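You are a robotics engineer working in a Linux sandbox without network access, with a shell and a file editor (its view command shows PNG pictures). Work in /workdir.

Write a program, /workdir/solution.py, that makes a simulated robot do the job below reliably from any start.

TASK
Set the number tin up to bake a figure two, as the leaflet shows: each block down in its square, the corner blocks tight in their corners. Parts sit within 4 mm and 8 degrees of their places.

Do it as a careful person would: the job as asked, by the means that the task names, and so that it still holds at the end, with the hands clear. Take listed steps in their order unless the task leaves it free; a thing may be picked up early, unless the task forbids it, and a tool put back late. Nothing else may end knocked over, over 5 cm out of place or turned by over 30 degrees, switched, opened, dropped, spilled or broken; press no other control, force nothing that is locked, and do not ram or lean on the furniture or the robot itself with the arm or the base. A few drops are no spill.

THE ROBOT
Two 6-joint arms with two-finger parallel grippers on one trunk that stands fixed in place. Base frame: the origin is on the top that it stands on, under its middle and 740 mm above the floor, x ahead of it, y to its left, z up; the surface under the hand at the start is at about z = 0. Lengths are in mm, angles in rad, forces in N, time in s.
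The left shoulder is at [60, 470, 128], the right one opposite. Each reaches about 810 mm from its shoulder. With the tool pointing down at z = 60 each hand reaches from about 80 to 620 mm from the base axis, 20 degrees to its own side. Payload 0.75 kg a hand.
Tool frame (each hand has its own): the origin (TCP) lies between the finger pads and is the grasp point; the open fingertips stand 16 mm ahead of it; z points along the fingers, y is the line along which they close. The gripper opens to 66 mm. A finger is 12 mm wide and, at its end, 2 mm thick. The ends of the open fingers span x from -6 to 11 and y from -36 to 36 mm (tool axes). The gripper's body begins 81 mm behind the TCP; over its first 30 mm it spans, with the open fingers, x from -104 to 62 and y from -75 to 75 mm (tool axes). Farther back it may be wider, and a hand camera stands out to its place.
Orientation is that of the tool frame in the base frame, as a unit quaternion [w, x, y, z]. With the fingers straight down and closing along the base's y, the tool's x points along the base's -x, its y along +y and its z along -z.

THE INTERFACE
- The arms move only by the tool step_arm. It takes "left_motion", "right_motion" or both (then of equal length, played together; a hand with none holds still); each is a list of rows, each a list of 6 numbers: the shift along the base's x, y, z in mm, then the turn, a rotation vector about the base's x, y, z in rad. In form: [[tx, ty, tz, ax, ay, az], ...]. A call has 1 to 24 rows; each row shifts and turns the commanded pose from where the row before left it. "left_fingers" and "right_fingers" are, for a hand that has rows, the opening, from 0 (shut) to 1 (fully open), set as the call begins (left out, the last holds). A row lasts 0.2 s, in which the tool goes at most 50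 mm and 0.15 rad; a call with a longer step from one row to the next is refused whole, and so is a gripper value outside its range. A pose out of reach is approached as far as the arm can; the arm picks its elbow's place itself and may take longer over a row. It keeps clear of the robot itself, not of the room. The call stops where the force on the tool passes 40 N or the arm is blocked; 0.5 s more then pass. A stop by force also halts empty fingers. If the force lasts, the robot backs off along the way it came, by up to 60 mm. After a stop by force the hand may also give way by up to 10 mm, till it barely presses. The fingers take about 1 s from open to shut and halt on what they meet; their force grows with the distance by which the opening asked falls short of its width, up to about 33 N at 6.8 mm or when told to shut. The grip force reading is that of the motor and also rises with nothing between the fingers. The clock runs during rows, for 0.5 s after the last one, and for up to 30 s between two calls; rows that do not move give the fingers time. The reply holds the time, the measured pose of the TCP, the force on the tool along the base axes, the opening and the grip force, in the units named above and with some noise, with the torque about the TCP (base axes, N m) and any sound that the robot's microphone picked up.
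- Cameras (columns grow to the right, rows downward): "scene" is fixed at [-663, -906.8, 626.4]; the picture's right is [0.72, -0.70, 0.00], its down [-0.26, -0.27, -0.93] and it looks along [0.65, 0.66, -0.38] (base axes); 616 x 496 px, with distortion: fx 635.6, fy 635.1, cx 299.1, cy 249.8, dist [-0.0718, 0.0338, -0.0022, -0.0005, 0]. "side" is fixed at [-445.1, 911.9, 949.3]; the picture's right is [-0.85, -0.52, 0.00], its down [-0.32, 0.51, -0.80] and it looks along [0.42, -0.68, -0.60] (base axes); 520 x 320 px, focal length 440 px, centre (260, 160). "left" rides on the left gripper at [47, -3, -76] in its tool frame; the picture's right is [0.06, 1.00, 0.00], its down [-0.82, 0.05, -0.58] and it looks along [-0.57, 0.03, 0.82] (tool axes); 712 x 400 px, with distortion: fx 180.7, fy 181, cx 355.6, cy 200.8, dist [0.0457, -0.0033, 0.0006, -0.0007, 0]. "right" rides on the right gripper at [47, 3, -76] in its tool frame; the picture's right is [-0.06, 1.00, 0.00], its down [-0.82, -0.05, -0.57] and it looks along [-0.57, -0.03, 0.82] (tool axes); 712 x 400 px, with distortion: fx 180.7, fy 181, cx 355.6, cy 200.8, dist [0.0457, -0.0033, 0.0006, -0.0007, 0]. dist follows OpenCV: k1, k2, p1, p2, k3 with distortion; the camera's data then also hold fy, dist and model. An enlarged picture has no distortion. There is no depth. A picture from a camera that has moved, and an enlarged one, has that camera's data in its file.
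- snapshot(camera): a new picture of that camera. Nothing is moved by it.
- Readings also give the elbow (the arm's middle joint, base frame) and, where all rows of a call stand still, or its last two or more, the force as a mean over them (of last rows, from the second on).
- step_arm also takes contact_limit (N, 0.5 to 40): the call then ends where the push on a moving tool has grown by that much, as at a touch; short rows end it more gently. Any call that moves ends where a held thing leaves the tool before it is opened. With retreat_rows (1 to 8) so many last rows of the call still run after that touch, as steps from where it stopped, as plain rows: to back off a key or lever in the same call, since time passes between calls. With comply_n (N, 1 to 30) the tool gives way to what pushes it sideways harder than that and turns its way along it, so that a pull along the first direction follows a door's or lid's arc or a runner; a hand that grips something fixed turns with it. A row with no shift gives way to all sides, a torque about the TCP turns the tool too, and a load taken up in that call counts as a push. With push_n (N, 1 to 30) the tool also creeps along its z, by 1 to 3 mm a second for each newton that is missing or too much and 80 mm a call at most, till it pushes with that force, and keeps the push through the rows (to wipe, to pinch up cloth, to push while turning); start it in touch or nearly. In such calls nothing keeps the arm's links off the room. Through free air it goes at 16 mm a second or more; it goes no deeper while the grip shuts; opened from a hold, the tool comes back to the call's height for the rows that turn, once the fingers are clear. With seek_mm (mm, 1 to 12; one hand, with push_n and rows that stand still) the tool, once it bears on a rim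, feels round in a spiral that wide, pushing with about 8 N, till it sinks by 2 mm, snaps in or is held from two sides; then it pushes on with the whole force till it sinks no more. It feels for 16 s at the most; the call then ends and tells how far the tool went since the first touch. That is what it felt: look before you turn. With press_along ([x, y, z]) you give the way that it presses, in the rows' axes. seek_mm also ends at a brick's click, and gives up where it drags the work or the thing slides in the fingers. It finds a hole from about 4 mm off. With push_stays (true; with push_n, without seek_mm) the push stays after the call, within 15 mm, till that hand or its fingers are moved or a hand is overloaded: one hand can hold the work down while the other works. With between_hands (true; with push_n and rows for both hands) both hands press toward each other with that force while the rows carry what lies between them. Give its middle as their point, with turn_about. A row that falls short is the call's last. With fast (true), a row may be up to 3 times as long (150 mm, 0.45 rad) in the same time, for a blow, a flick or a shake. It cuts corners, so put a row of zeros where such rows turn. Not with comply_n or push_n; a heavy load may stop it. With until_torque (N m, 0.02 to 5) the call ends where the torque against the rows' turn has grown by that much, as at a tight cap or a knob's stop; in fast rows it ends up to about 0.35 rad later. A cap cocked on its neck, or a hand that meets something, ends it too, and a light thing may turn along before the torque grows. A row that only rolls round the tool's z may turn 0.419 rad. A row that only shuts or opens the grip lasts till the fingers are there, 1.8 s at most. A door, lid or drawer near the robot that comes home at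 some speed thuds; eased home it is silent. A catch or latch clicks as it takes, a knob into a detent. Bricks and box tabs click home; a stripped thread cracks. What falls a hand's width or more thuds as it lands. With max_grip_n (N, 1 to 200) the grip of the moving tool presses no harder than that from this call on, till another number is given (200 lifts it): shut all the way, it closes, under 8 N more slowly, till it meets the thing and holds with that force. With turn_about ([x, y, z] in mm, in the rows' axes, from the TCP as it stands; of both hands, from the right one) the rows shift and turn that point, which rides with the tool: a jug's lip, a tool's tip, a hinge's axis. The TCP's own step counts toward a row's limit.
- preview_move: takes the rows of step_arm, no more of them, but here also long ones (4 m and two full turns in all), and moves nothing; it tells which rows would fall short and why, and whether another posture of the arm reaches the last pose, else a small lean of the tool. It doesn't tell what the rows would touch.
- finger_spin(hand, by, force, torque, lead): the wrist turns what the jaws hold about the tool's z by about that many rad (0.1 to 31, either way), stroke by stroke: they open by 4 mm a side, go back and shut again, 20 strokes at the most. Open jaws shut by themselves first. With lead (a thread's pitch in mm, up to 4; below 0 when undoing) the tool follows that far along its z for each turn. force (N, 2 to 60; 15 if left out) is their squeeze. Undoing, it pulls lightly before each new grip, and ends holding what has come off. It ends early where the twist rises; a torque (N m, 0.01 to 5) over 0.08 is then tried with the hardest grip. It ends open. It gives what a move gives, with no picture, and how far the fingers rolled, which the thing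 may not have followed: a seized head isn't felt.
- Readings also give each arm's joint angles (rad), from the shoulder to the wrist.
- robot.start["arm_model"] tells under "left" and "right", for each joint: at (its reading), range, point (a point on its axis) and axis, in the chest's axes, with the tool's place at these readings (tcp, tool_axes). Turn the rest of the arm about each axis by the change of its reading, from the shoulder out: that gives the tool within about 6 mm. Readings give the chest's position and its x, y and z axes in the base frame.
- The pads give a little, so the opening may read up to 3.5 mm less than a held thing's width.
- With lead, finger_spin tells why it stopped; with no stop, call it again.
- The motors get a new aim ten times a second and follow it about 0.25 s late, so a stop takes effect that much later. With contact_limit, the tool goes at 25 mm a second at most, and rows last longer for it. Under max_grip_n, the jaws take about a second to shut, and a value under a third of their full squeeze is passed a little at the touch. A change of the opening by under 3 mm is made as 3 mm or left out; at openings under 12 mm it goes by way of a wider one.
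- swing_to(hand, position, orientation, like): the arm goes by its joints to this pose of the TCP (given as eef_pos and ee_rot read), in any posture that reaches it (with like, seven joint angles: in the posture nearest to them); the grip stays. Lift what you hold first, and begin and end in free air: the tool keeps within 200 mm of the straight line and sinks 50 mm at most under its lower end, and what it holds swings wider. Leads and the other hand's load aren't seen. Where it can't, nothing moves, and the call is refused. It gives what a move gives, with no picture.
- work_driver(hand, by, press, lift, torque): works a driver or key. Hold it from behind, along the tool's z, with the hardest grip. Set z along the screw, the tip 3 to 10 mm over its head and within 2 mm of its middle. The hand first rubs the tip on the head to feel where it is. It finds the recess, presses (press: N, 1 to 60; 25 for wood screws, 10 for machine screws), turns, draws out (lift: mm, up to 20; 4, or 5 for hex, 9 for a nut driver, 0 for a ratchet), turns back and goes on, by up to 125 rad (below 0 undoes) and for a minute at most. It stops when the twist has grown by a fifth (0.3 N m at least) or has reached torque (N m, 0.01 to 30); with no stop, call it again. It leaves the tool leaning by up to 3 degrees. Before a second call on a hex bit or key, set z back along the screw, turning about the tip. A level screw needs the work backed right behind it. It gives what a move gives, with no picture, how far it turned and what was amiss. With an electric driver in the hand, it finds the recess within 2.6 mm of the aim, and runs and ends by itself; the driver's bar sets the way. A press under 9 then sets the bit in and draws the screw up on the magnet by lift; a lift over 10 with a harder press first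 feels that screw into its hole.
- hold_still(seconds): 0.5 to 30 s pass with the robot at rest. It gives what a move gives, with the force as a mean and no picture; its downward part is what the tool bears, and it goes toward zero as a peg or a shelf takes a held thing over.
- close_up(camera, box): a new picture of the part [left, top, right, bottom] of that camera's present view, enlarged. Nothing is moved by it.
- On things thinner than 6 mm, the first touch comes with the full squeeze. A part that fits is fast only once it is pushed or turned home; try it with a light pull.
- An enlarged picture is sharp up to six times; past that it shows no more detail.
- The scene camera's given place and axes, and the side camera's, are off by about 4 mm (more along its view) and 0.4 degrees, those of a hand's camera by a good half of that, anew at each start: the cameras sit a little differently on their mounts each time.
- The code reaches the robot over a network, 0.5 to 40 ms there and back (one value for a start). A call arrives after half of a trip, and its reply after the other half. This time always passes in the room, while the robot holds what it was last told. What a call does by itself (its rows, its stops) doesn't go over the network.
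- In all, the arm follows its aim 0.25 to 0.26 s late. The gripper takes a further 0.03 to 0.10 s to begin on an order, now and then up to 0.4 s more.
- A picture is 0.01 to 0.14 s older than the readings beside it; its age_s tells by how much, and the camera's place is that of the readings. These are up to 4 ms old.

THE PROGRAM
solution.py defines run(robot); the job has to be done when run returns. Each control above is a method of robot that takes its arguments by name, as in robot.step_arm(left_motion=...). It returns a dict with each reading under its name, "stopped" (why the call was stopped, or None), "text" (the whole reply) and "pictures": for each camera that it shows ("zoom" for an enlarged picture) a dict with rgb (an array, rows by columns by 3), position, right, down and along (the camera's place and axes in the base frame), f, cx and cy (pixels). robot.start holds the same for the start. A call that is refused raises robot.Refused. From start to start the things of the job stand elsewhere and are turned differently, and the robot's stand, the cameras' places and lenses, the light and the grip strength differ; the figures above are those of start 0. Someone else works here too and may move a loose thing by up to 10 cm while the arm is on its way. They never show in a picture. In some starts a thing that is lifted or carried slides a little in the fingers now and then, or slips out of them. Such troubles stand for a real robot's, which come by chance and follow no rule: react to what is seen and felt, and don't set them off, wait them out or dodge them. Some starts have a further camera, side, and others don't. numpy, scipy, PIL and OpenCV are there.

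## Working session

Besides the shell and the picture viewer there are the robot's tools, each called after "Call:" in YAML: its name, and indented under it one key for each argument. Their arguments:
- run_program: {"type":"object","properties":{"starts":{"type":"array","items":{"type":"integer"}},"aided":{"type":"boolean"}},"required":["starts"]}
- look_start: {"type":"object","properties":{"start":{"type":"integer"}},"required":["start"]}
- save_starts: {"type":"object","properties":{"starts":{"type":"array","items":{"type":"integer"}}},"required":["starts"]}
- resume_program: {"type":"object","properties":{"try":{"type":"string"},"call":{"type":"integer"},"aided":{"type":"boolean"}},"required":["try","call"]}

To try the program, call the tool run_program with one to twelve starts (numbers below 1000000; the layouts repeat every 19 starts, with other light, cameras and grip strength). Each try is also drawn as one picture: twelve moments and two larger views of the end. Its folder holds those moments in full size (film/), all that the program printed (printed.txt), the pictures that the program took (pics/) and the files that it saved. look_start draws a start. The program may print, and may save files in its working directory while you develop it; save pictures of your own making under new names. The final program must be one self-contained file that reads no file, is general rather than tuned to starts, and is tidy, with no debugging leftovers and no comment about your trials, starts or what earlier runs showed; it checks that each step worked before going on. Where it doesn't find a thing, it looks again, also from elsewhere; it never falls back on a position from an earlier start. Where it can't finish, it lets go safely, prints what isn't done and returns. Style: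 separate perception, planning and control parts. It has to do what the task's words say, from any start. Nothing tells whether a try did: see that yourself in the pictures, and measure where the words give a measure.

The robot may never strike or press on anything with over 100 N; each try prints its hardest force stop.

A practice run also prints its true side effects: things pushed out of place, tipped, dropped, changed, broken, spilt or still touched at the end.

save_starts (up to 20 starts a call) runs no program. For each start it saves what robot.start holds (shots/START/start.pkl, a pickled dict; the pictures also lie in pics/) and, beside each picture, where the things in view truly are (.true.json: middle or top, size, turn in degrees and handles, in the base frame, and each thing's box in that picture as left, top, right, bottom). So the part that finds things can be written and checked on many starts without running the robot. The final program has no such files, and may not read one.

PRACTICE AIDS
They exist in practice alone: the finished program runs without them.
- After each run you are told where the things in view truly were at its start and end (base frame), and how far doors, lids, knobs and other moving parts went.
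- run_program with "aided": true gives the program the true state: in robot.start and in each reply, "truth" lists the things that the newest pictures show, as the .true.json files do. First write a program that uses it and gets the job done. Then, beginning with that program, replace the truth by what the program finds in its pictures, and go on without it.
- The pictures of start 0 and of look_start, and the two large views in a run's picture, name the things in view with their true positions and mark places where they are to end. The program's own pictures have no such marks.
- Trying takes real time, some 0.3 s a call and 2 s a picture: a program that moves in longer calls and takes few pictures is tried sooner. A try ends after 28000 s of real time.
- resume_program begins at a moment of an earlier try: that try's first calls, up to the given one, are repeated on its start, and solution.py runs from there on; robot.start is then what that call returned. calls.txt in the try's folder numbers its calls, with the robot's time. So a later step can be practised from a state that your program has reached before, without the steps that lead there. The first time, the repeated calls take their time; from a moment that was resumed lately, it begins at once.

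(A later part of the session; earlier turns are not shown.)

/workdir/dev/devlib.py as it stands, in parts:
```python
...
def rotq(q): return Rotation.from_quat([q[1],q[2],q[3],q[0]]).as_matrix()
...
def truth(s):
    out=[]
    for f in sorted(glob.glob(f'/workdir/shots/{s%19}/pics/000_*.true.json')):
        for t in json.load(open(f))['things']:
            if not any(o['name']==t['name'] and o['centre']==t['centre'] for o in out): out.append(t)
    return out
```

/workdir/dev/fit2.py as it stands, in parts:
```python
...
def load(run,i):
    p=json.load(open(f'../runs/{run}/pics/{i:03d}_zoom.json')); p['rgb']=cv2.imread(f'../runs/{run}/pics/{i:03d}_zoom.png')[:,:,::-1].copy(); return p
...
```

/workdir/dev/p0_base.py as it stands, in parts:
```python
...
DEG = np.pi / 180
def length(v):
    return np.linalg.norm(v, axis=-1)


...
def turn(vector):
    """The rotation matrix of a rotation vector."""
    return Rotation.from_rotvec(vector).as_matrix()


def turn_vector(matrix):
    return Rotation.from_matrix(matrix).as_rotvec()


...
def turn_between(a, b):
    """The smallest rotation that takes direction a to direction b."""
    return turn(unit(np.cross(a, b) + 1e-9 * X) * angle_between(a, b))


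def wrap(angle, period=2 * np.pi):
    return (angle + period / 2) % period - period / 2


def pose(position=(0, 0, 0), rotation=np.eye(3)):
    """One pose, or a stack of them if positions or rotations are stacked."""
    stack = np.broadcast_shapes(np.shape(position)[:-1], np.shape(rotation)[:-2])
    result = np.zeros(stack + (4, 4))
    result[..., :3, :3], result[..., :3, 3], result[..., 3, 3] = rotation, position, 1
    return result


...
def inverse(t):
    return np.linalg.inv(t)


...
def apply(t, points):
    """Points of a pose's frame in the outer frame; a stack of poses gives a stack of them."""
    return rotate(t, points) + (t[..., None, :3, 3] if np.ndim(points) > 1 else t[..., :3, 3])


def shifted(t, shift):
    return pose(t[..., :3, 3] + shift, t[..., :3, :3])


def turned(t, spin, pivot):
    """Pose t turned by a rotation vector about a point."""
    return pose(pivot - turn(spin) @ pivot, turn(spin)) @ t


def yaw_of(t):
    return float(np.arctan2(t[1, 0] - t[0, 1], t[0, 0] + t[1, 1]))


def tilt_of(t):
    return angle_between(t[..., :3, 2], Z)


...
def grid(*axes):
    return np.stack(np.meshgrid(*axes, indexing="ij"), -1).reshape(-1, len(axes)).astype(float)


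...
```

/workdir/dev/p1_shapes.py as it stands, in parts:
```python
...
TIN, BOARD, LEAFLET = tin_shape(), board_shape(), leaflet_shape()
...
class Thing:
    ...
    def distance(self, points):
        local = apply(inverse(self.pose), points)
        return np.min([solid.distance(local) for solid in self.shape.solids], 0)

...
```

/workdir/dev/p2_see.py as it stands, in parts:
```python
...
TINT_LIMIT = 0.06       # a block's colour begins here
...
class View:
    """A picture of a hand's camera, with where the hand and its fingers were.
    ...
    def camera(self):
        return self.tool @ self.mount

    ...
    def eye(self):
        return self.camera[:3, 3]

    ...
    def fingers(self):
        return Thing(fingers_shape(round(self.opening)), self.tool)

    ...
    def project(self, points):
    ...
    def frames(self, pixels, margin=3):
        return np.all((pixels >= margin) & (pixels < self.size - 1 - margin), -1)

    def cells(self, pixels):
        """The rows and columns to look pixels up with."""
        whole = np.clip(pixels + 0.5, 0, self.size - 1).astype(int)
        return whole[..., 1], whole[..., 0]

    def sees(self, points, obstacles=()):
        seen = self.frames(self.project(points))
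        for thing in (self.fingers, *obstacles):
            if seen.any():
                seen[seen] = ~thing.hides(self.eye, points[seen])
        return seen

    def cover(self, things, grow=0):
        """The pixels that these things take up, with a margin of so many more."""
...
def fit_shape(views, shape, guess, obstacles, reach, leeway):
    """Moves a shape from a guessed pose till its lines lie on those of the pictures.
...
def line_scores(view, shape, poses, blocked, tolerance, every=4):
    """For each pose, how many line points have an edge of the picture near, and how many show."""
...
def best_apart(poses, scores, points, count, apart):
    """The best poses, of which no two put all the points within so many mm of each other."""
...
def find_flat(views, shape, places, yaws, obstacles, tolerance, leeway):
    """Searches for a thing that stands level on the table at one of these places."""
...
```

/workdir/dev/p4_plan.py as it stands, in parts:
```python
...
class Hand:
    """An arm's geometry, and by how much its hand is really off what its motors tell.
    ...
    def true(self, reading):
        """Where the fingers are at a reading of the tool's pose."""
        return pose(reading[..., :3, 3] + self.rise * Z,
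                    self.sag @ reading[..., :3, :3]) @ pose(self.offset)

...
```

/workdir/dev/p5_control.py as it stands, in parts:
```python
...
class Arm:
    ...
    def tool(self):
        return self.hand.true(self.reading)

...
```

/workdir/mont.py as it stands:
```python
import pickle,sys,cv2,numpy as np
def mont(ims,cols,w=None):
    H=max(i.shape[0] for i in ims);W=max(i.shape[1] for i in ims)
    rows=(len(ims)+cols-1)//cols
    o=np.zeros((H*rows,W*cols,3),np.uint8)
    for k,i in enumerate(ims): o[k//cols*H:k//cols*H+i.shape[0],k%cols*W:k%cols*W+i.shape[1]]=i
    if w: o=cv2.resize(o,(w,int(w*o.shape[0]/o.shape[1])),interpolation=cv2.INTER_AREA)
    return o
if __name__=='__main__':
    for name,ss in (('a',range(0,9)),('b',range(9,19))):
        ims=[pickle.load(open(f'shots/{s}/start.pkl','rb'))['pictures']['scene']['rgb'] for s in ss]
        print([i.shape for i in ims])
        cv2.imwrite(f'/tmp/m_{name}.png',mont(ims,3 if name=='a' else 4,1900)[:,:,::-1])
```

Call:
run_program:
  starts: [19,20,21,22,23,24,25,26,27,28]
  aided: true

```text
start 19: the program ran to its end; ended at 29 s after 19 calls; force stops 0; side effects: none; picture: runs/009_start19/film.png
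truly, at the start (base frame, mm): number tin middle [273.0, 36.0, 25.0], turned -88.0 degrees; square tin block middle [285.0, 339.0, 41.0], turned -168.0 degrees; square tin block middle [167.0, 225.0, 37.0], turned 2.0 degrees; square tin block middle [369.0, 359.0, 41.0], turned 12.0 degrees; square tin block middle [261.0, 237.0, 41.0], turned 22.0 degrees; corner tin block middle [296.0, -211.0, 41.0], turned 158.0 degrees; corner tin block middle [23.0, -262.0, 33.0], turned -135.0 degrees; corner tin block middle [360.0, -81.0, 4.0], turned 12.0 degrees; corner tin block middle [400.0, -296.0, 41.0], turned -25.0 degrees; corner block board middle [336.0, -215.0, 4.0], turned -91.0 degrees; square block board middle [282.0, 263.0, 4.0], turned -88.0 degrees; number tin leaflet middle [550.0, 4.0, 133.0], turned -90.0 degrees
truly, at the end (base frame, mm): number tin middle [273.0, 36.0, 25.0], turned -88.0 degrees; square tin block middle [285.0, 339.0, 41.0], turned -168.0 degrees; square tin block middle [167.0, 225.0, 37.0], turned 2.0 degrees; square tin block middle [369.0, 359.0, 41.0], turned 12.0 degrees; square tin block middle [261.0, 237.0, 41.0], turned 22.0 degrees; corner tin block middle [296.0, -211.0, 41.0], turned 158.0 degrees; corner tin block middle [23.0, -262.0, 33.0], turned -135.0 degrees; corner tin block middle [360.0, -81.0, 4.0], turned 12.0 degrees; corner tin block middle [400.0, -296.0, 41.0], turned -25.0 degrees; square block board middle [282.0, 263.0, 4.0], turned -88.0 degrees; corner block board middle [336.0, -215.0, 4.0], turned -91.0 degrees

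start 20: the program ran to its end; ended at 29 s after 19 calls; force stops 0; side effects: none; picture: runs/009_start20/film.png
truly, at the start (base frame, mm): number tin middle [281.0, 73.0, 25.0], turned 84.0 degrees; square tin block middle [217.0, 396.0, 39.0], turned 40.0 degrees; square tin block middle [282.0, 257.0, 41.0], turned -97.0 degrees; square tin block middle [321.0, 362.0, 41.0], turned 103.0 degrees; square tin block middle [355.0, 281.0, 41.0], turned 6.0 degrees; corner tin block middle [224.0, -106.0, 38.0], turned -146.0 degrees; corner tin block middle [133.0, -275.0, 33.0], turned 163.0 degrees; corner tin block middle [430.0, -145.0, 41.0], turned 82.0 degrees; corner tin block middle [429.0, -296.0, 25.0], turned -19.0 degrees; corner block board middle [350.0, -153.0, 4.0], turned -81.0 degrees; square block board middle [330.0, 305.0, 4.0], turned -90.0 degrees; number tin leaflet middle [599.0, 128.0, 133.0], turned -92.0 degrees
truly, at the end (base frame, mm): number tin middle [281.0, 73.0, 25.0], turned 84.0 degrees; square tin block middle [217.0, 396.0, 39.0], turned 40.0 degrees; square tin block middle [282.0, 257.0, 41.0], turned -97.0 degrees; square tin block middle [321.0, 362.0, 41.0], turned 103.0 degrees; square tin block middle [355.0, 281.0, 41.0], turned 6.0 degrees; corner tin block middle [224.0, -106.0, 38.0], turned -146.0 degrees; corner tin block middle [133.0, -275.0, 33.0], turned 163.0 degrees; corner tin block middle [430.0, -145.0, 41.0], turned 82.0 degrees; corner tin block middle [429.0, -296.0, 25.0], turned -19.0 degrees; square block board middle [330.0, 305.0, 4.0], turned -90.0 degrees; corner block board middle [350.0, -153.0, 4.0], turned -81.0 degrees; number tin leaflet middle [599.0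, 128.0, 133.0], turned -92.0 degrees

start 21: the program ran to its end; ended at 29 s after 19 calls; force stops 0; side effects: none; picture: runs/009_start21/film.png
truly, at the start (base frame, mm): number tin middle [257.0, 63.0, 25.0], turned -93.0 degrees; square tin block middle [229.0, 398.0, 41.0], turned -126.0 degrees; square tin block middle [196.0, 241.0, 41.0], turned -69.0 degrees; square tin block middle [339.0, 414.0, 41.0], turned 115.0 degrees; square tin block middle [313.0, 225.0, 41.0], turned 71.0 degrees; corner tin block middle [287.0, -116.0, 41.0], turned 51.0 degrees; corner tin block middle [212.0, -243.0, 41.0], turned 172.0 degrees; corner tin block middle [412.0, -105.0, 0.0], turned -72.0 degrees; corner tin block middle [351.0, -267.0, 41.0], turned -111.0 degrees; corner block board middle [274.0, -169.0, 4.0], turned -85.0 degrees; number tin leaflet middle [557.0, 86.0, 133.0], turned -90.0 degrees; square block board middle [282.0, 321.0, 4.0], turned -88.0 degrees
truly, at the end (base frame, mm): number tin middle [257.0, 63.0, 25.0], turned -93.0 degrees; square tin block middle [229.0, 398.0, 41.0], turned -126.0 degrees; square tin block middle [196.0, 241.0, 41.0], turned -69.0 degrees; square tin block middle [339.0, 414.0, 41.0], turned 115.0 degrees; square tin block middle [313.0, 225.0, 41.0], turned 71.0 degrees; corner tin block middle [287.0, -116.0, 41.0], turned 51.0 degrees; corner tin block middle [212.0, -243.0, 41.0], turned 172.0 degrees; corner tin block middle [412.0, -105.0, 0.0], turned -72.0 degrees; corner tin block middle [351.0, -267.0, 41.0], turned -111.0 degrees; square block board middle [282.0, 321.0, 4.0], turned -88.0 degrees; corner block board middle [274.0, -169.0, 4.0], turned -85.0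 degrees; number tin leaflet middle [557.0, 86.0, 133.0], turned -90.0 degrees

start 22: the program ran to its end; ended at 29 s after 19 calls; force stops 0; side effects: none; picture: runs/009_start22/film.png
truly, at the start (base frame, mm): number tin middle [325.0, 75.0, 25.0], turned -90.0 degrees; square tin block middle [235.0, 390.0, 41.0], turned 7.0 degrees; square tin block middle [280.0, 207.0, 41.0], turned -180.0 degrees; square tin block middle [333.0, 327.0, 41.0], turned 91.0 degrees; square tin block middle [438.0, 326.0, 40.0], turned 52.0 degrees; corner tin block middle [282.0, -107.0, 41.0], turned -90.0 degrees; corner tin block middle [238.0, -295.0, 33.0], turned -48.0 degrees; corner tin block middle [378.0, -107.0, 41.0], turned 95.0 degrees; corner tin block middle [378.0, -203.0, 41.0], turned -175.0 degrees; corner block board middle [330.0, -155.0, 4.0], turned -90.0 degrees; square block board middle [330.0, 305.0, 4.0], turned -90.0 degrees; number tin leaflet middle [598.0, 71.0, 133.0], turned -92.0 degrees
truly, at the end (base frame, mm): number tin middle [325.0, 75.0, 25.0], turned -90.0 degrees; square tin block middle [235.0, 390.0, 41.0], turned 7.0 degrees; square tin block middle [280.0, 207.0, 41.0], turned -180.0 degrees; square tin block middle [333.0, 327.0, 41.0], turned 91.0 degrees; square tin block middle [438.0, 326.0, 40.0], turned 52.0 degrees; corner tin block middle [282.0, -107.0, 41.0], turned -90.0 degrees; corner tin block middle [238.0, -295.0, 33.0], turned -48.0 degrees; corner tin block middle [378.0, -107.0, 41.0], turned 95.0 degrees; corner tin block middle [378.0, -203.0, 41.0], turned -175.0 degrees; square block board middle [330.0, 305.0, 4.0], turned -90.0 degrees; corner block board middle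 [330.0, -155.0, 4.0], turned -90.0 degrees

start 23: the program ran to its end; ended at 30 s after 19 calls; force stops 0; side effects: none; picture: runs/009_start23/film.png
truly, at the start (base frame, mm): number tin middle [330.0, 95.0, 25.0], turned -88.0 degrees; square tin block middle [313.0, 314.0, 41.0], turned 166.0 degrees; square tin block middle [311.0, 238.0, 41.0], turned 88.0 degrees; square tin block middle [444.0, 394.0, 38.0], turned -103.0 degrees; square tin block middle [386.0, 271.0, 41.0], turned -176.0 degrees; corner tin block middle [304.0, -49.0, 41.0], turned 88.0 degrees; corner tin block middle [258.0, -233.0, 41.0], turned 130.0 degrees; corner tin block middle [412.0, -107.0, 41.0], turned -59.0 degrees; corner tin block middle [417.0, -233.0, 41.0], turned -98.0 degrees; corner block board middle [330.0, -155.0, 4.0], turned -90.0 degrees; square block board middle [330.0, 305.0, 4.0], turned -90.0 degrees; number tin leaflet middle [595.0, 109.0, 133.0], turned -91.0 degrees
truly, at the end (base frame, mm): number tin middle [330.0, 95.0, 25.0], turned -88.0 degrees; square tin block middle [313.0, 314.0, 41.0], turned 166.0 degrees; square tin block middle [311.0, 238.0, 41.0], turned 88.0 degrees; square tin block middle [444.0, 394.0, 38.0], turned -103.0 degrees; square tin block middle [386.0, 271.0, 41.0], turned -176.0 degrees; corner tin block middle [304.0, -49.0, 41.0], turned 88.0 degrees; corner tin block middle [258.0, -233.0, 41.0], turned 130.0 degrees; corner tin block middle [412.0, -107.0, 41.0], turned -59.0 degrees; corner tin block middle [417.0, -233.0, 41.0], turned -98.0 degrees; square block board middle [330.0, 305.0, 4.0], turned -90.0 degrees; corner block board middle [330.0, -155.0, 4.0], turned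 -90.0 degrees

start 24: the program ran to its end; ended at 30 s after 19 calls; force stops 0; side effects: none; picture: runs/009_start24/film.png
truly, at the start (base frame, mm): number tin middle [273.0, 38.0, 25.0], turned 88.0 degrees; square tin block middle [269.0, 345.0, 41.0], turned 44.0 degrees; square tin block middle [177.0, 184.0, 41.0], turned 61.0 degrees; square tin block middle [396.0, 277.0, 38.0], turned -85.0 degrees; square tin block middle [387.0, 185.0, 39.0], turned -158.0 degrees; corner tin block middle [282.0, -96.0, 41.0], turned -21.0 degrees; corner tin block middle [153.0, -329.0, 0.0], turned 119.0 degrees; corner tin block middle [423.0, -152.0, 27.0], turned 159.0 degrees; corner tin block middle [351.0, -215.0, 41.0], turned 20.0 degrees; corner block board middle [279.0, -199.0, 4.0], turned -88.0 degrees; square block board middle [279.0, 252.0, 4.0], turned -92.0 degrees; number tin leaflet middle [539.0, 16.0, 133.0], turned -86.0 degrees
truly, at the end (base frame, mm): number tin middle [273.0, 38.0, 25.0], turned 88.0 degrees; square tin block middle [269.0, 345.0, 41.0], turned 44.0 degrees; square tin block middle [177.0, 184.0, 41.0], turned 61.0 degrees; square tin block middle [396.0, 277.0, 38.0], turned -85.0 degrees; square tin block middle [387.0, 185.0, 39.0], turned -158.0 degrees; corner tin block middle [282.0, -96.0, 41.0], turned -21.0 degrees; corner tin block middle [153.0, -329.0, 0.0], turned 119.0 degrees; corner tin block middle [423.0, -152.0, 27.0], turned 159.0 degrees; corner tin block middle [351.0, -215.0, 41.0], turned 20.0 degrees; square block board middle [279.0, 252.0, 4.0], turned -92.0 degrees; corner block board middle [279.0, -199.0, 4.0], turned -88.0 degrees

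start 25: the program ran to its end; ended at 29 s after 19 calls; force stops 0; side effects: none; picture: runs/009_start25/film.png
truly, at the start (base frame, mm): number tin middle [201.0, -17.0, 25.0], turned -88.0 degrees; square tin block middle [199.0, 315.0, 41.0], turned 4.0 degrees; square tin block middle [138.0, 154.0, 41.0], turned -61.0 degrees; square tin block middle [304.0, 235.0, 41.0], turned 39.0 degrees; square tin block middle [266.0, 137.0, 41.0], turned -106.0 degrees; corner tin block middle [182.0, -207.0, 41.0], turned -90.0 degrees; corner tin block middle [203.0, -398.0, 25.0], turned 19.0 degrees; corner tin block middle [275.0, -181.0, 41.0], turned -39.0 degrees; corner tin block middle [351.0, -330.0, 37.0], turned 0.0 degrees; number tin leaflet middle [476.0, -39.0, 133.0], turned -96.0 degrees; corner block board middle [230.0, -255.0, 4.0], turned -90.0 degrees; square block board middle [236.0, 218.0, 4.0], turned -92.0 degrees
truly, at the end (base frame, mm): number tin middle [201.0, -17.0, 25.0], turned -88.0 degrees; square tin block middle [199.0, 315.0, 41.0], turned 4.0 degrees; square tin block middle [138.0, 154.0, 41.0], turned -61.0 degrees; square tin block middle [304.0, 235.0, 41.0], turned 39.0 degrees; square tin block middle [266.0, 137.0, 41.0], turned -106.0 degrees; corner tin block middle [182.0, -207.0, 41.0], turned -90.0 degrees; corner tin block middle [203.0, -398.0, 25.0], turned 19.0 degrees; corner tin block middle [275.0, -181.0, 41.0], turned -39.0 degrees; corner tin block middle [351.0, -330.0, 37.0], turned 0.0 degrees; corner block board middle [230.0, -255.0, 4.0], turned -90.0 degrees; square block board middle [236.0, 218.0, 4.0], turned -92.0 degrees; number tin leaflet middle [476.0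, -39.0, 133.0], turned -96.0 degrees

start 26: the program ran to its end; ended at 30 s after 19 calls; force stops 0; side effects: none; picture: runs/009_start26/film.png
truly, at the start (base frame, mm): number tin middle [325.0, 75.0, 25.0], turned -90.0 degrees; square tin block middle [316.0, 411.0, 41.0], turned -113.0 degrees; square tin block middle [256.0, 278.0, 41.0], turned -27.0 degrees; square tin block middle [399.0, 340.0, 41.0], turned -7.0 degrees; square tin block middle [367.0, 215.0, 39.0], turned -112.0 degrees; corner tin block middle [240.0, -56.0, 41.0], turned 96.0 degrees; corner tin block middle [300.0, -237.0, 41.0], turned -76.0 degrees; corner tin block middle [367.0, -63.0, 41.0], turned 24.0 degrees; corner tin block middle [420.0, -225.0, 41.0], turned -104.0 degrees; corner block board middle [330.0, -155.0, 4.0], turned -90.0 degrees; number tin leaflet middle [575.0, 96.0, 133.0], turned -91.0 degrees; square block board middle [325.0, 327.0, 4.0], turned -92.0 degrees
truly, at the end (base frame, mm): number tin middle [325.0, 75.0, 25.0], turned -90.0 degrees; square tin block middle [316.0, 411.0, 41.0], turned -113.0 degrees; square tin block middle [256.0, 278.0, 41.0], turned -27.0 degrees; square tin block middle [399.0, 340.0, 41.0], turned -7.0 degrees; square tin block middle [367.0, 215.0, 39.0], turned -112.0 degrees; corner tin block middle [240.0, -56.0, 41.0], turned 96.0 degrees; corner tin block middle [300.0, -237.0, 41.0], turned -76.0 degrees; corner tin block middle [367.0, -63.0, 41.0], turned 24.0 degrees; corner tin block middle [420.0, -225.0, 41.0], turned -104.0 degrees; square block board middle [325.0, 327.0, 4.0], turned -92.0 degrees; corner block board middle [330.0, -155.0, 4.0], turned -90.0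 degrees; number tin leaflet middle [575.0, 96.0, 133.0], turned -91.0 degrees

start 27: the program ran to its end; ended at 28 s after 19 calls; force stops 0; side effects: none; picture: runs/009_start27/film.png
truly, at the start (base frame, mm): number tin middle [202.0, 28.0, 25.0], turned -96.0 degrees; square tin block middle [136.0, 343.0, 41.0], turned 74.0 degrees; square tin block middle [113.0, 208.0, 38.0], turned 108.0 degrees; square tin block middle [265.0, 329.0, 41.0], turned 154.0 degrees; square tin block middle [261.0, 209.0, 41.0], turned -90.0 degrees; corner tin block middle [169.0, -188.0, 41.0], turned 130.0 degrees; corner tin block middle [188.0, -282.0, 41.0], turned 108.0 degrees; corner tin block middle [343.0, -192.0, 41.0], turned -117.0 degrees; corner tin block middle [269.0, -145.0, 41.0], turned -60.0 degrees; number tin leaflet middle [503.0, 40.0, 133.0], turned -90.0 degrees; square block board middle [230.0, 255.0, 4.0], turned -90.0 degrees; corner block board middle [241.0, -197.0, 4.0], turned -87.0 degrees
truly, at the end (base frame, mm): number tin middle [202.0, 28.0, 25.0], turned -96.0 degrees; square tin block middle [136.0, 343.0, 41.0], turned 74.0 degrees; square tin block middle [113.0, 208.0, 38.0], turned 108.0 degrees; square tin block middle [265.0, 329.0, 41.0], turned 154.0 degrees; square tin block middle [261.0, 209.0, 41.0], turned -90.0 degrees; corner tin block middle [169.0, -188.0, 41.0], turned 130.0 degrees; corner tin block middle [188.0, -282.0, 41.0], turned 108.0 degrees; corner tin block middle [343.0, -192.0, 41.0], turned -117.0 degrees; corner tin block middle [269.0, -145.0, 41.0], turned -60.0 degrees; square block board middle [230.0, 255.0, 4.0], turned -90.0 degrees; corner block board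 middle [241.0, -197.0, 4.0], turned -87.0 degrees; number tin leaflet middle [503.0, 40.0, 133.0], turned -90.0 degrees

start 28: the program ran to its end; ended at 29 s after 19 calls; force stops 0; side effects: none; picture: runs/009_start28/film.png
truly, at the start (base frame, mm): number tin middle [306.0, 28.0, 25.0], turned -93.0 degrees; square tin block middle [300.0, 329.0, 41.0], turned -88.0 degrees; square tin block middle [257.0, 238.0, 41.0], turned -84.0 degrees; square tin block middle [423.0, 291.0, 41.0], turned 77.0 degrees; square tin block middle [371.0, 217.0, 41.0], turned -94.0 degrees; corner tin block middle [201.0, -91.0, 25.0], turned -118.0 degrees; corner tin block middle [232.0, -328.0, 33.0], turned -66.0 degrees; corner tin block middle [317.0, -209.0, 41.0], turned -102.0 degrees; corner tin block middle [402.0, -289.0, 41.0], turned -16.0 degrees; corner block board middle [324.0, -207.0, 4.0], turned -110.0 degrees; square block board middle [326.0, 268.0, 4.0], turned -94.0 degrees; number tin leaflet middle [576.0, -22.0, 133.0], turned -89.0 degrees
truly, at the end (base frame, mm): number tin middle [306.0, 28.0, 25.0], turned -93.0 degrees; square tin block middle [300.0, 329.0, 41.0], turned -88.0 degrees; square tin block middle [257.0, 238.0, 41.0], turned -84.0 degrees; square tin block middle [423.0, 291.0, 41.0], turned 77.0 degrees; square tin block middle [371.0, 217.0, 41.0], turned -94.0 degrees; corner tin block middle [201.0, -91.0, 25.0], turned -118.0 degrees; corner tin block middle [232.0, -328.0, 33.0], turned -66.0 degrees; corner tin block middle [317.0, -209.0, 41.0], turned -102.0 degrees; corner tin block middle [402.0, -289.0, 41.0], turned -16.0 degrees; square block board middle [326.0, 268.0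, 4.0], turned -94.0 degrees; corner block board middle [324.0, -207.0, 4.0], turned -110.0 degrees
```

```bash
cd /workdir/dev; python - <<'E'
from devlib import *
s,pics,moves=pickle.load(open('../runs/009_start24/log.pkl','rb'))
cv2.imwrite('/tmp/a.png',mont([pics[i][2]['rgb'][:,:,::-1] for i in (0,5,1,6,2,7,3,8,4,9)],2))
E
```

```text
(no output)
```

View /tmp/a.png

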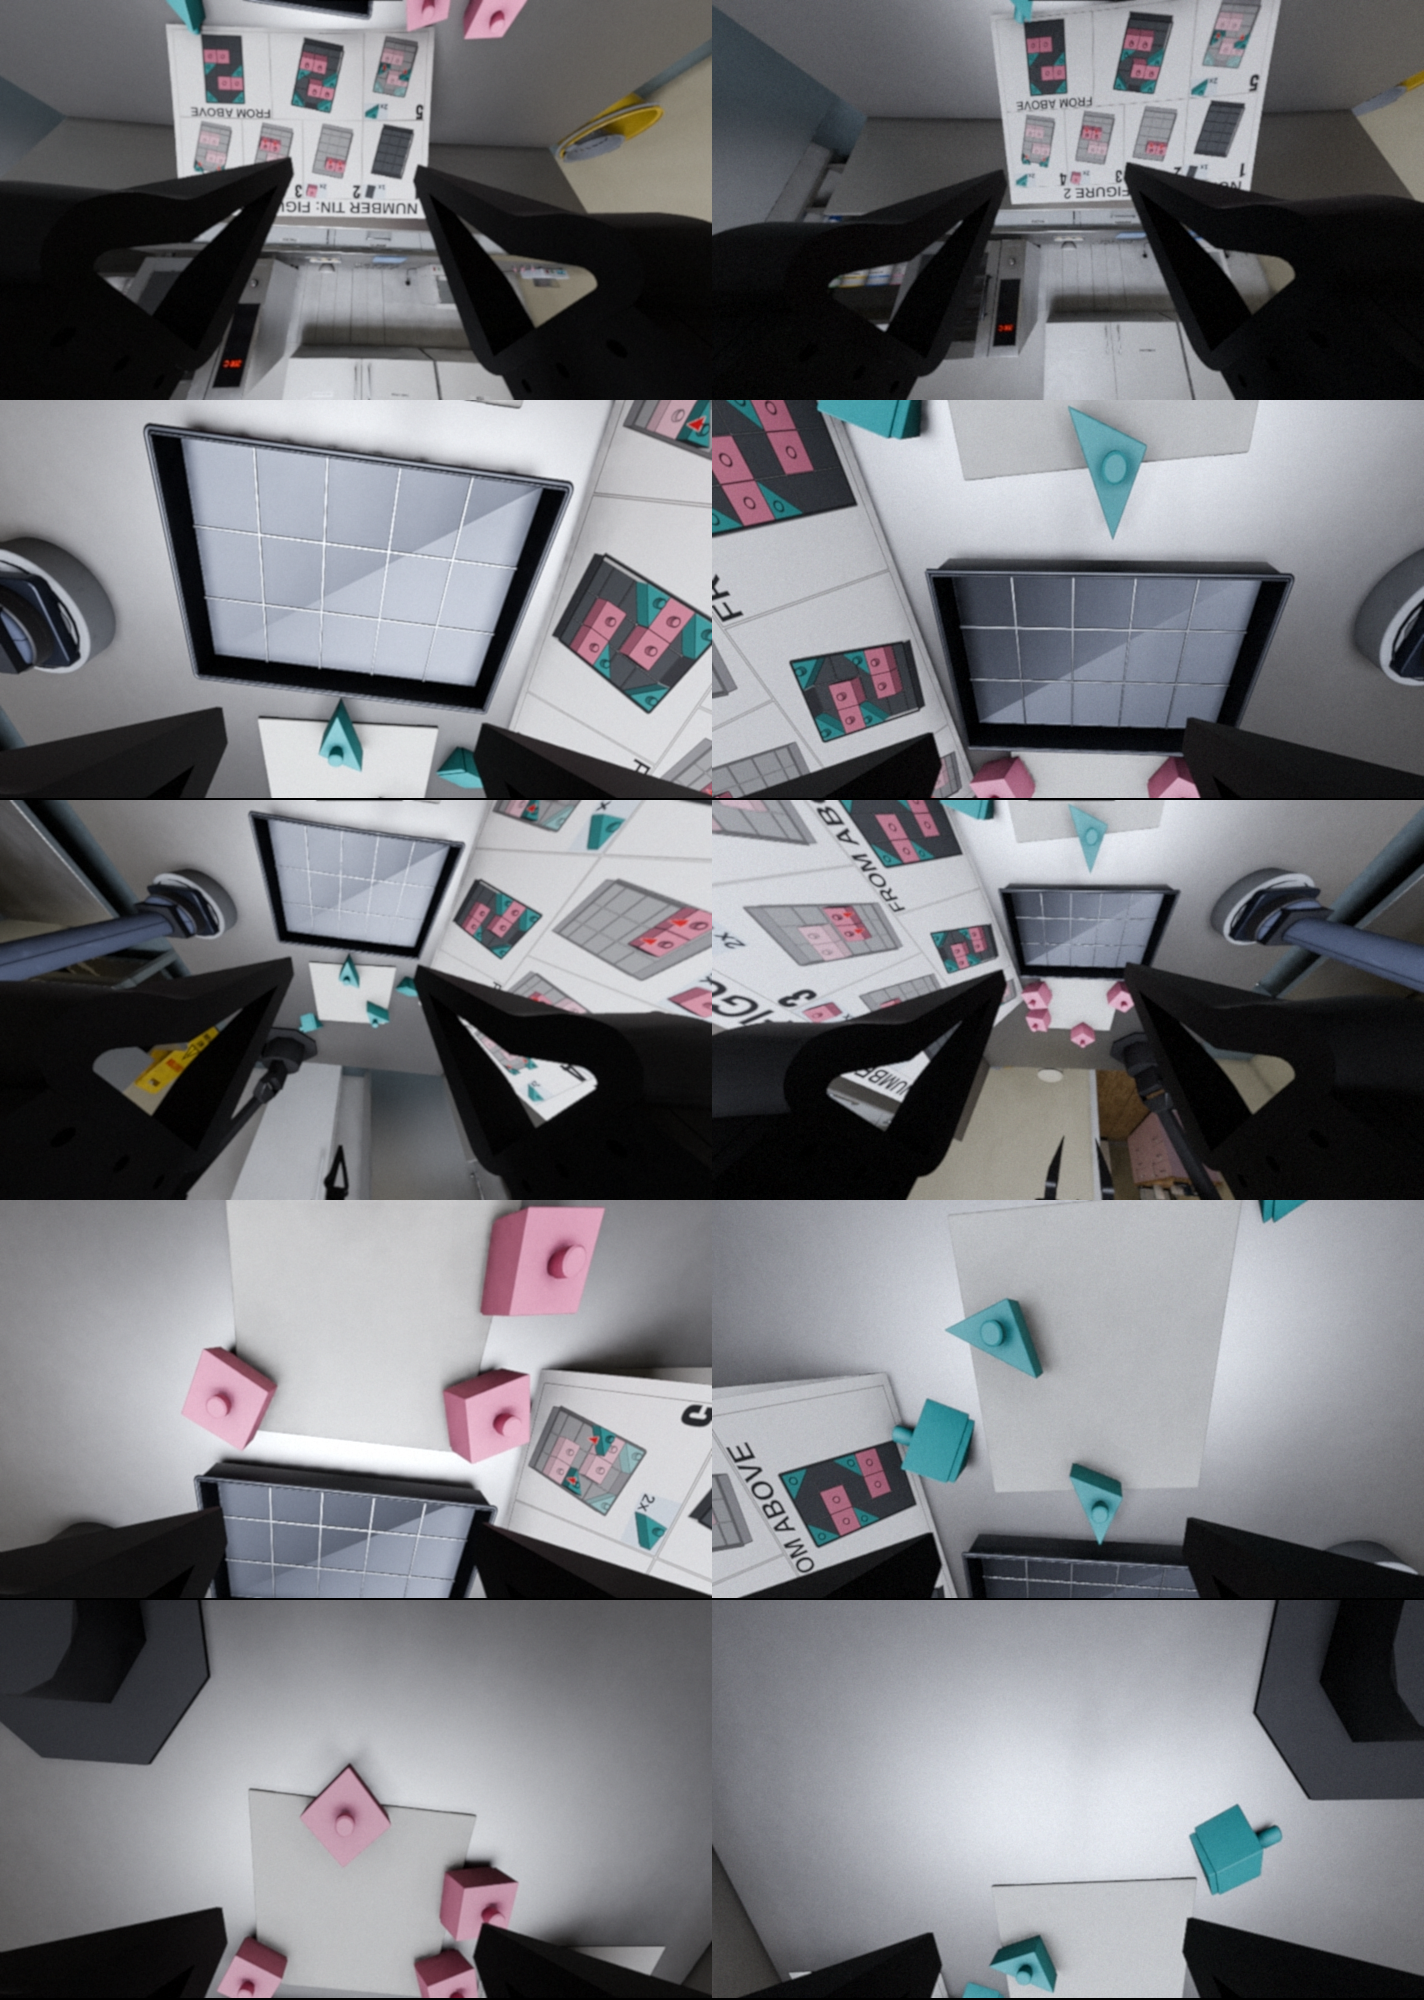

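```bash
cd /workdir/dev; cat > p3_find.py <<'E'

def find_fingers(views):
    """How far the fingers lie from where the views have them, in the tool's frame, or None."""
    fits = [fit_shape([view], view.fingers.shape, view.tool, None, 7, (4, 4, 4, 1e-4, 1e-4, 1e-4))
            for view in views]
    offsets = [apply(inverse(view.tool), fit.pose[:3, 3])
               for view, fit in zip(views, fits) if fit.support > 0.75]
    return np.median(offsets, 0) if offsets else None


def find_tin(view, obstacles):
    places = grid(np.arange(80, 520, 8), np.arange(-300, 300, 8))
    places = places[view.sees(np.c_[places, np.zeros(len(places))])]
    if not len(places):
        return None
    fit = find_flat([view], TIN, places, np.arange(-40, 41, 4) * DEG, obstacles, 8,
                    (30, 30, 10, 0.1, 0.1, 0.1))
    return fit if fit.support > 0.55 and fit.hits > 200 and tilt_of(fit.pose) < 12 * DEG else None


def find_leaflet(views, obstacles):
    places = grid(np.arange(300, 640, 12), np.arange(-300, 300, 12))
    fit = find_flat(views, LEAFLET, places, np.arange(-30, 31, 3) * DEG, obstacles, 10,
                    (20, 20, 3, 0.01, 0.01, 0.1))
    return Thing(LEAFLET, fit.pose) if fit.support > 0.45 and fit.hits > 30 else None


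def find_board(views, side, obstacles):
    """The board that the blocks came on, on the left (side 1) or on the right (side -1)."""
    places = grid(np.arange(120, 480, 6), side * np.arange(80, 460, 6))
    fit = find_flat(views, BOARD, places, np.arange(-45, 45, 3) * DEG, obstacles, 5,
                    (10, 10, 2, 0.005, 0.005, 0.1))
    return Thing(BOARD, fit.pose) if fit.support > 0.4 and fit.hits > 40 else None


@lru_cache
def block_attitudes(shape, resting):
    """Rotations of a block: on its foot and on its sides if resting, or else all of them."""
    if resting:
        downs, yaws = [n for n in shape.body.normals if n[2] < 0.5], 36
    else:
        count, yaws = 90, 20
        heights, angles = np.linspace(-0.99, 0.99, count), 2.4 * np.arange(count)
        downs = np.c_[np.sqrt(1 - heights ** 2)[:, None] * np.c_[np.cos(angles), np.sin(angles)], heights]
    spins = turn(np.outer(np.arange(yaws) * 2 * np.pi / yaws, Z))
    attitudes = np.vstack([spins @ turn_between(down, -Z) for down in downs])
    if len(shape.symmetries) > 1:
        nearest = np.argmax([np.einsum("nij,ij->n", attitudes, twin[:3, :3] @ turn([0.1, 0.2, 0.3]))
                             for twin in shape.symmetries], 0)
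        attitudes = attitudes[nearest == 0]
    return attitudes


class BlockSearch:
    """Finds the blocks of one shape in one picture, one after the other."""

    def __init__(self, view, shape, obstacles):
        self.view, self.shape, self.obstacles = view, shape, list(obstacles)
        self.coloured = shape.tint * view.tint > TINT_LIMIT
        self.inside = np.vstack([shape.middle + 0.75 * (shape.body.corners - shape.middle),
                                 shape.knob + 57 * Z])

    def all(self, level=5.0, thorough=False):
        """The blocks that rest at about this height, each with its fit."""
        view, found = self.view, []
        blocks = [thing for thing in self.obstacles if isinstance(thing.shape, BlockShape)]
        spots = grid(*(np.arange(-450, 450, 3) + middle for middle in view.eye[:2]), [level + 22])
        spots = spots[(spots[:, 0] > -80) & (spots[:, 0] < 700) & (np.abs(spots[:, 1]) < 650)]
        spots = spots[view.frames(view.project(spots))]
        spots = spots[self.coloured[view.cells(view.project(spots))]]
        spots = spots[view.sees(spots, [thing for thing in self.obstacles if thing.shape is LEAFLET])]
        while len(spots):
            left = np.uint8(self.coloured & view.free & ~view.cover(blocks, 2))
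            depth = cv2.distanceTransform(left, cv2.DIST_L2, 3)[view.cells(view.project(spots))]
            depth /= view.focal[0] / ((spots - view.eye) @ view.camera[:3, 2])
            if depth.max() < 7:
                break
            apart = length(spots - spots[np.argmax(depth)])
            fit = self.best_at(spots[(apart < 36) & (depth > 3)], level, thorough)
            if fit is not None:
                blocks.append(Thing(self.shape, fit.pose))
                self.obstacles.append(blocks[-1])
                found.append(fit)
            spots = spots[apart > (6 if fit else 25)]
        return found

    def best_at(self, spots, level, thorough):
        fits = self.fits_at(spots, level, True)
        if thorough and max(map(self.worth, fits), default=0) < 0.8:
            fits += self.fits_at(spots[::2], level, False)
        best = max(fits, key=self.worth, default=None)
        return best if best is not None and self.worth(best) > 0.5 else None

    def fits_at(self, spots, level, resting):
        """Fits from the likeliest poses that have the block's middle on the rays to these spots."""
        view, shape = self.view, self.shape
        attitudes = block_attitudes(shape, resting)
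        heights = level - np.min(attitudes[:, 2] @ (shape.corners - shape.middle).T, 1)
        shares = (heights - view.eye[2]) / (spots[0, 2] - view.eye[2])
        middles = view.eye + shares[:, None, None] * (spots - view.eye)
        poses = pose(middles - (attitudes @ shape.middle)[:, None], attitudes[:, None]).reshape(-1, 4, 4)
        blocked = ~view.free | view.cover([t for t in self.obstacles if isinstance(t.shape, BlockShape)])
        allowed = self.coloured | blocked | view.cover([t for t in self.obstacles if t.shape is TIN])
        pixels = view.project(apply(poses, self.inside))
        poses = poses[np.sum(view.frames(pixels) & ~allowed[view.cells(pixels)], 1) <= 1]
        if not len(poses):
            return []
        near, showing = line_scores(view, shape, poses, blocked, 4.5, 3)
        guesses = best_apart(poses, near / (showing + 8), self.inside, 14, 7)
        return [self.refit(guess, 5, 0.2) for guess in guesses]

    def refit(self, guess, reach, turn_leeway):
        return fit_shape([self.view], self.shape, guess, self.obstacles, reach,
                         [2 * reach] * 3 + [turn_leeway] * 3)

    def worth(self, fit):
        """Near 1 for a fit whose lines are all there and that is coloured all over."""
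        thing, view = Thing(self.shape, fit.pose), self.view
        pixels = np.argwhere(view.cover([thing]) & view.free)[::7, ::-1]
        if len(pixels) < 20 or apply(fit.pose, self.shape.corners)[:, 2].min() < -12:
            return 0.0
        grey = pixels[~self.coloured[pixels[:, 1], pixels[:, 0]]]
        rays = np.c_[(grey - view.centre) / view.focal, np.ones(len(grey))] @ view.camera[:3, :3].T
        depth = (apply(fit.pose, self.shape.middle) - view.eye) @ view.camera[:3, 2]
        bare = view.sees(view.eye + depth * rays, self.obstacles).sum() / len(pixels)
        sunk = max([-other.distance(apply(fit.pose, self.inside)).min() for other in self.obstacles] + [0])
        return fit.support * fit.hits / (fit.hits + 12) * 1.08 - 3 * max(bare - 0.04, 0) - 0.05 * sunk

E
cat > t6.py <<'E'
from devlib import *
def level(H,v,fit):
    C=turn_between(fit.pose[:3,2],Z); T=turned(fit.pose,turn_vector(C),v.tool[:3,3]); H.sag=C@H.sag; H.rise-=T[2,3]; return shifted(T,-T[2,3]*Z)
def load(st):
    s,pics,moves=pickle.load(open(glob.glob(f'../runs/0[01][09]_start{st}/log.pkl')[0],'rb')); out={}
    for k,h in enumerate(('left','right')):
        H=Hand(h,s['arm_model'][h],np.array(s['chest position']))
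        def V(i):
            _,r,p,_=pics[5*k+i]; T=pose(r[h+'_eef_pos'],rotq(r[h+'_ee_rot'])); return View(p,T,H.true(T),H.offset,r[h+'_gripper_width'])
        off=find_fingers([V(i) for i in (1,3,4)]); H.offset=off
        t=time.time(); v=V(1); f=find_tin(v,[])
        if f is None: print('NO TIN',st,h); continue
        tin=Thing(TIN,level(H,v,f)); out[h]=(H,tin,[V(i) for i in range(5)],f,time.time()-t)
    return out
if __name__=='__main__':
  for st in map(int,sys.argv[1:]):
    tr={t['name']:t for t in truth(st)}; out=load(st)
    for h,(H,tin,vs,f,dt) in out.items():
        def err(T,name,per,dx=0): t=tr[name]; return np.r_[apply(T,[dx,0,0])[:2]-t['centre'][:2],wrap(yaw_of(T)/DEG-t['yaw']-90,per)].round(1)
        t=time.time(); L=find_leaflet([vs[0]],[tin]); t1=time.time(); B=find_board(vs[3:],H.outward[1],[tin])
        print(st,h,'off',H.offset.round(1),'sag',(turn_vector(H.sag)/DEG).round(1),round(H.rise,1),'tin',err(tin.pose,'number tin',180),f.hits,round(f.support,2),'leaf',L and err(L.pose,'number tin leaflet',180,96.5),'board',B and err(B.pose,('square' if h=='left' else 'corner')+' block board',90),np.round([dt,t1-t,time.time()-t1],1))
    pickle.dump({h:(o[0].sag,o[0].rise,o[0].offset,o[1].pose) for h,o in out.items()},open(f'/tmp/cal{st}.pkl','wb'))
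E
python t6.py 19 20 21 22 23 24 25 26 27 28
```

```text
19 left off [-1.4 -2.   4.6] sag [-3.  -0.3  0. ] 5.3 tin [ 5.1 -0.1  3.2] 545 0.98 leaf [20.6  0.7  4.5] board [  5.4 -37.6   3.4] [1.1 0.5 2.7]
19 right off [ 5.7 -0.1 -3.8] sag [ 0.4 -2.4  0. ] -4.8 tin [  1.5 -16.6  -0.5] 445 0.87 leaf [162.7 -69.   -0.9] board [-2.1 -3.1  0.1] [1.1 0.6 2.8]
20 left off [-2.3 -2.2  3.2] sag [-1.9 -1.6  0. ] 2.1 tin [0.4 0.9 2.6] 512 0.99 leaf [8.9 1.1 5.7] board [-0.2 -3.1  2.6] [1.1 0.6 2.6]
20 right off [-0.8 -0.   0.6] sag [0.1 2.2 0. ] 8.5 tin [-2.  -4.  -1.1] 350 0.71 leaf [ -3.9 -10.    0.1] board [-4.9 -8.  -0.4] [0.8 0.7 2.6]
21 left off [ 2.1 -2.9 -2.7] sag [1.8 0.2 0. ] -4.9 tin [-7.2 -2.4  0.9] 629 1.0 leaf [ -3.1 -10.3   1.3] board [0.9 0.5 0.8] [1.  0.5 2.8]
21 right off [-0.5  1.4 -2.2] sag [1.5 2.8 0. ] 1.0 tin [ 5.2  2.2 -2.2] 432 0.86 leaf [12.6  1.9 -2.1] board [ 2.5 -1.6 -1.9] [0.9 0.6 2.5]
22 left off [ 3.1  0.6 -3. ] sag [0.7 0.5 0. ] -5.1 tin [ 0.2  0.8 -0.2] 535 1.0 leaf [-1.9 -2.7 -2.7] board [ 2.3  4.2 -0.4] [1.  0.6 2.6]
22 right off [-0.4 -0.9 -3.9] sag [-0.9 -2.4  0. ] -4.1 tin [-2.8 -7.1  1.3] 409 0.83 leaf [  1.7 -11.5   1.2] board [-4.4 -2.8  1. ] [0.9 0.6 2.7]
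23 left off [-2.6 -0.9  2.5] sag [ 2.5 -1.   0. ] -2.6 tin [-2.  -3.1 -0.2] 524 0.99 leaf [ 5.8 -2.3  0.6] board [ -28.8 -228.3    2.1] [0.9 0.5 3. ]
23 right off [-2.1 -3.1  1.3] sag [1.2 2.8 0. ] 3.4 tin [1.6 1.4 0.5] 389 0.89 leaf [-2.5 -4.2  0.3] board [ 2.7 -0.5  0.9] [0.8 0.7 2.8]
24 left off [ 1.4 -0.6 -0.8] sag [0.4 1.5 0. ] -2.0 tin [-2.3 -0.6 -0.1] 543 0.98 leaf [-2.8 -5.2  1.1] board [  21.7 -132.9   -0.4] [1.  0.6 2.7]
24 right off [-1.7 -1.8 -1.6] sag [-1.3 -4.   0. ] 4.7 tin [  5.4 -14.8  -2.2] 386 0.76 leaf [ 12.6 -25.8  -2.7] board [ -3.6 -12.3  -2. ] [1.1 0.6 2.7]
25 left off [-0.5 -0.4  3.4] sag [-2.   2.5  0. ] 3.4 tin [-0.4  1.8 -1.3] 505 0.96 leaf [-0.2  1.8 -1.3] board [-11.9  10.8  -2. ] [1.1 0.7 2.7]
25 right off [ 2.1 -0.3 -1. ] sag [-0.7 -3.1  0. ] -4.5 tin [ -1.9 -12.1   1.3] 533 0.99 leaf [118.4 -72.6   1.3] board [-3.4  4.9  0.6] [0.9 0.5 2.7]
26 left off [-0.8  0.3  5.4] sag [-2.6  1.5  0. ] 5.4 tin [ 5.6 -1.3 -2.2] 512 1.0 leaf [ 8.6 -0.6  0.6] board [-6.9  1.  -2.4] [1.1 0.6 2.6]
26 right off [ 1.5 -1.9 -5.5] sag [-1.  -2.4  0. ] -7.0 tin [-1.2 -8.2  0.7] 411 0.86 leaf [ 2.  -4.5  2.2] board [-2.1 -4.5  0.5] [1.  0.6 2.7]
27 left off [ 0.7 -0.1  3.4] sag [2.  0.2 0. ] 0.6 tin [ -3.5 -10.5   2. ] 520 0.97 leaf [ -0.9 -14.6   1.8] board [-4.  -3.3  2. ] [0.8 0.5 2.6]
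27 right off [ 2.4 -0.5 -3.8] sag [1.1 1.  0. ] -5.9 tin [ 8.3 -3.5 -2.7] 466 0.93 leaf [11.2 -5.  -3.4] board [ 4.8 -8.7 -3.5] [1.1 0.6 2.7]
28 left off [-3.4 -1.5  4.1] sag [-3.4  1.6  0. ] 5.8 tin [ 2.4 -1.1 -1.6] 525 0.95 leaf [ 4.9 -0.9 -0.8] board [-12.4   2.5  -1.8] [1.1 0.6 2.7]
28 right off [-0.7 -2.2 -2.3] sag [-2.9 -0.7  0. ] -6.4 tin [ 0.7  1.9 -1.2] 444 0.88 leaf [-5.   1.6 -2.3] board [-0.5  2.6 -1.5] [1.  0.6 2.7]
```

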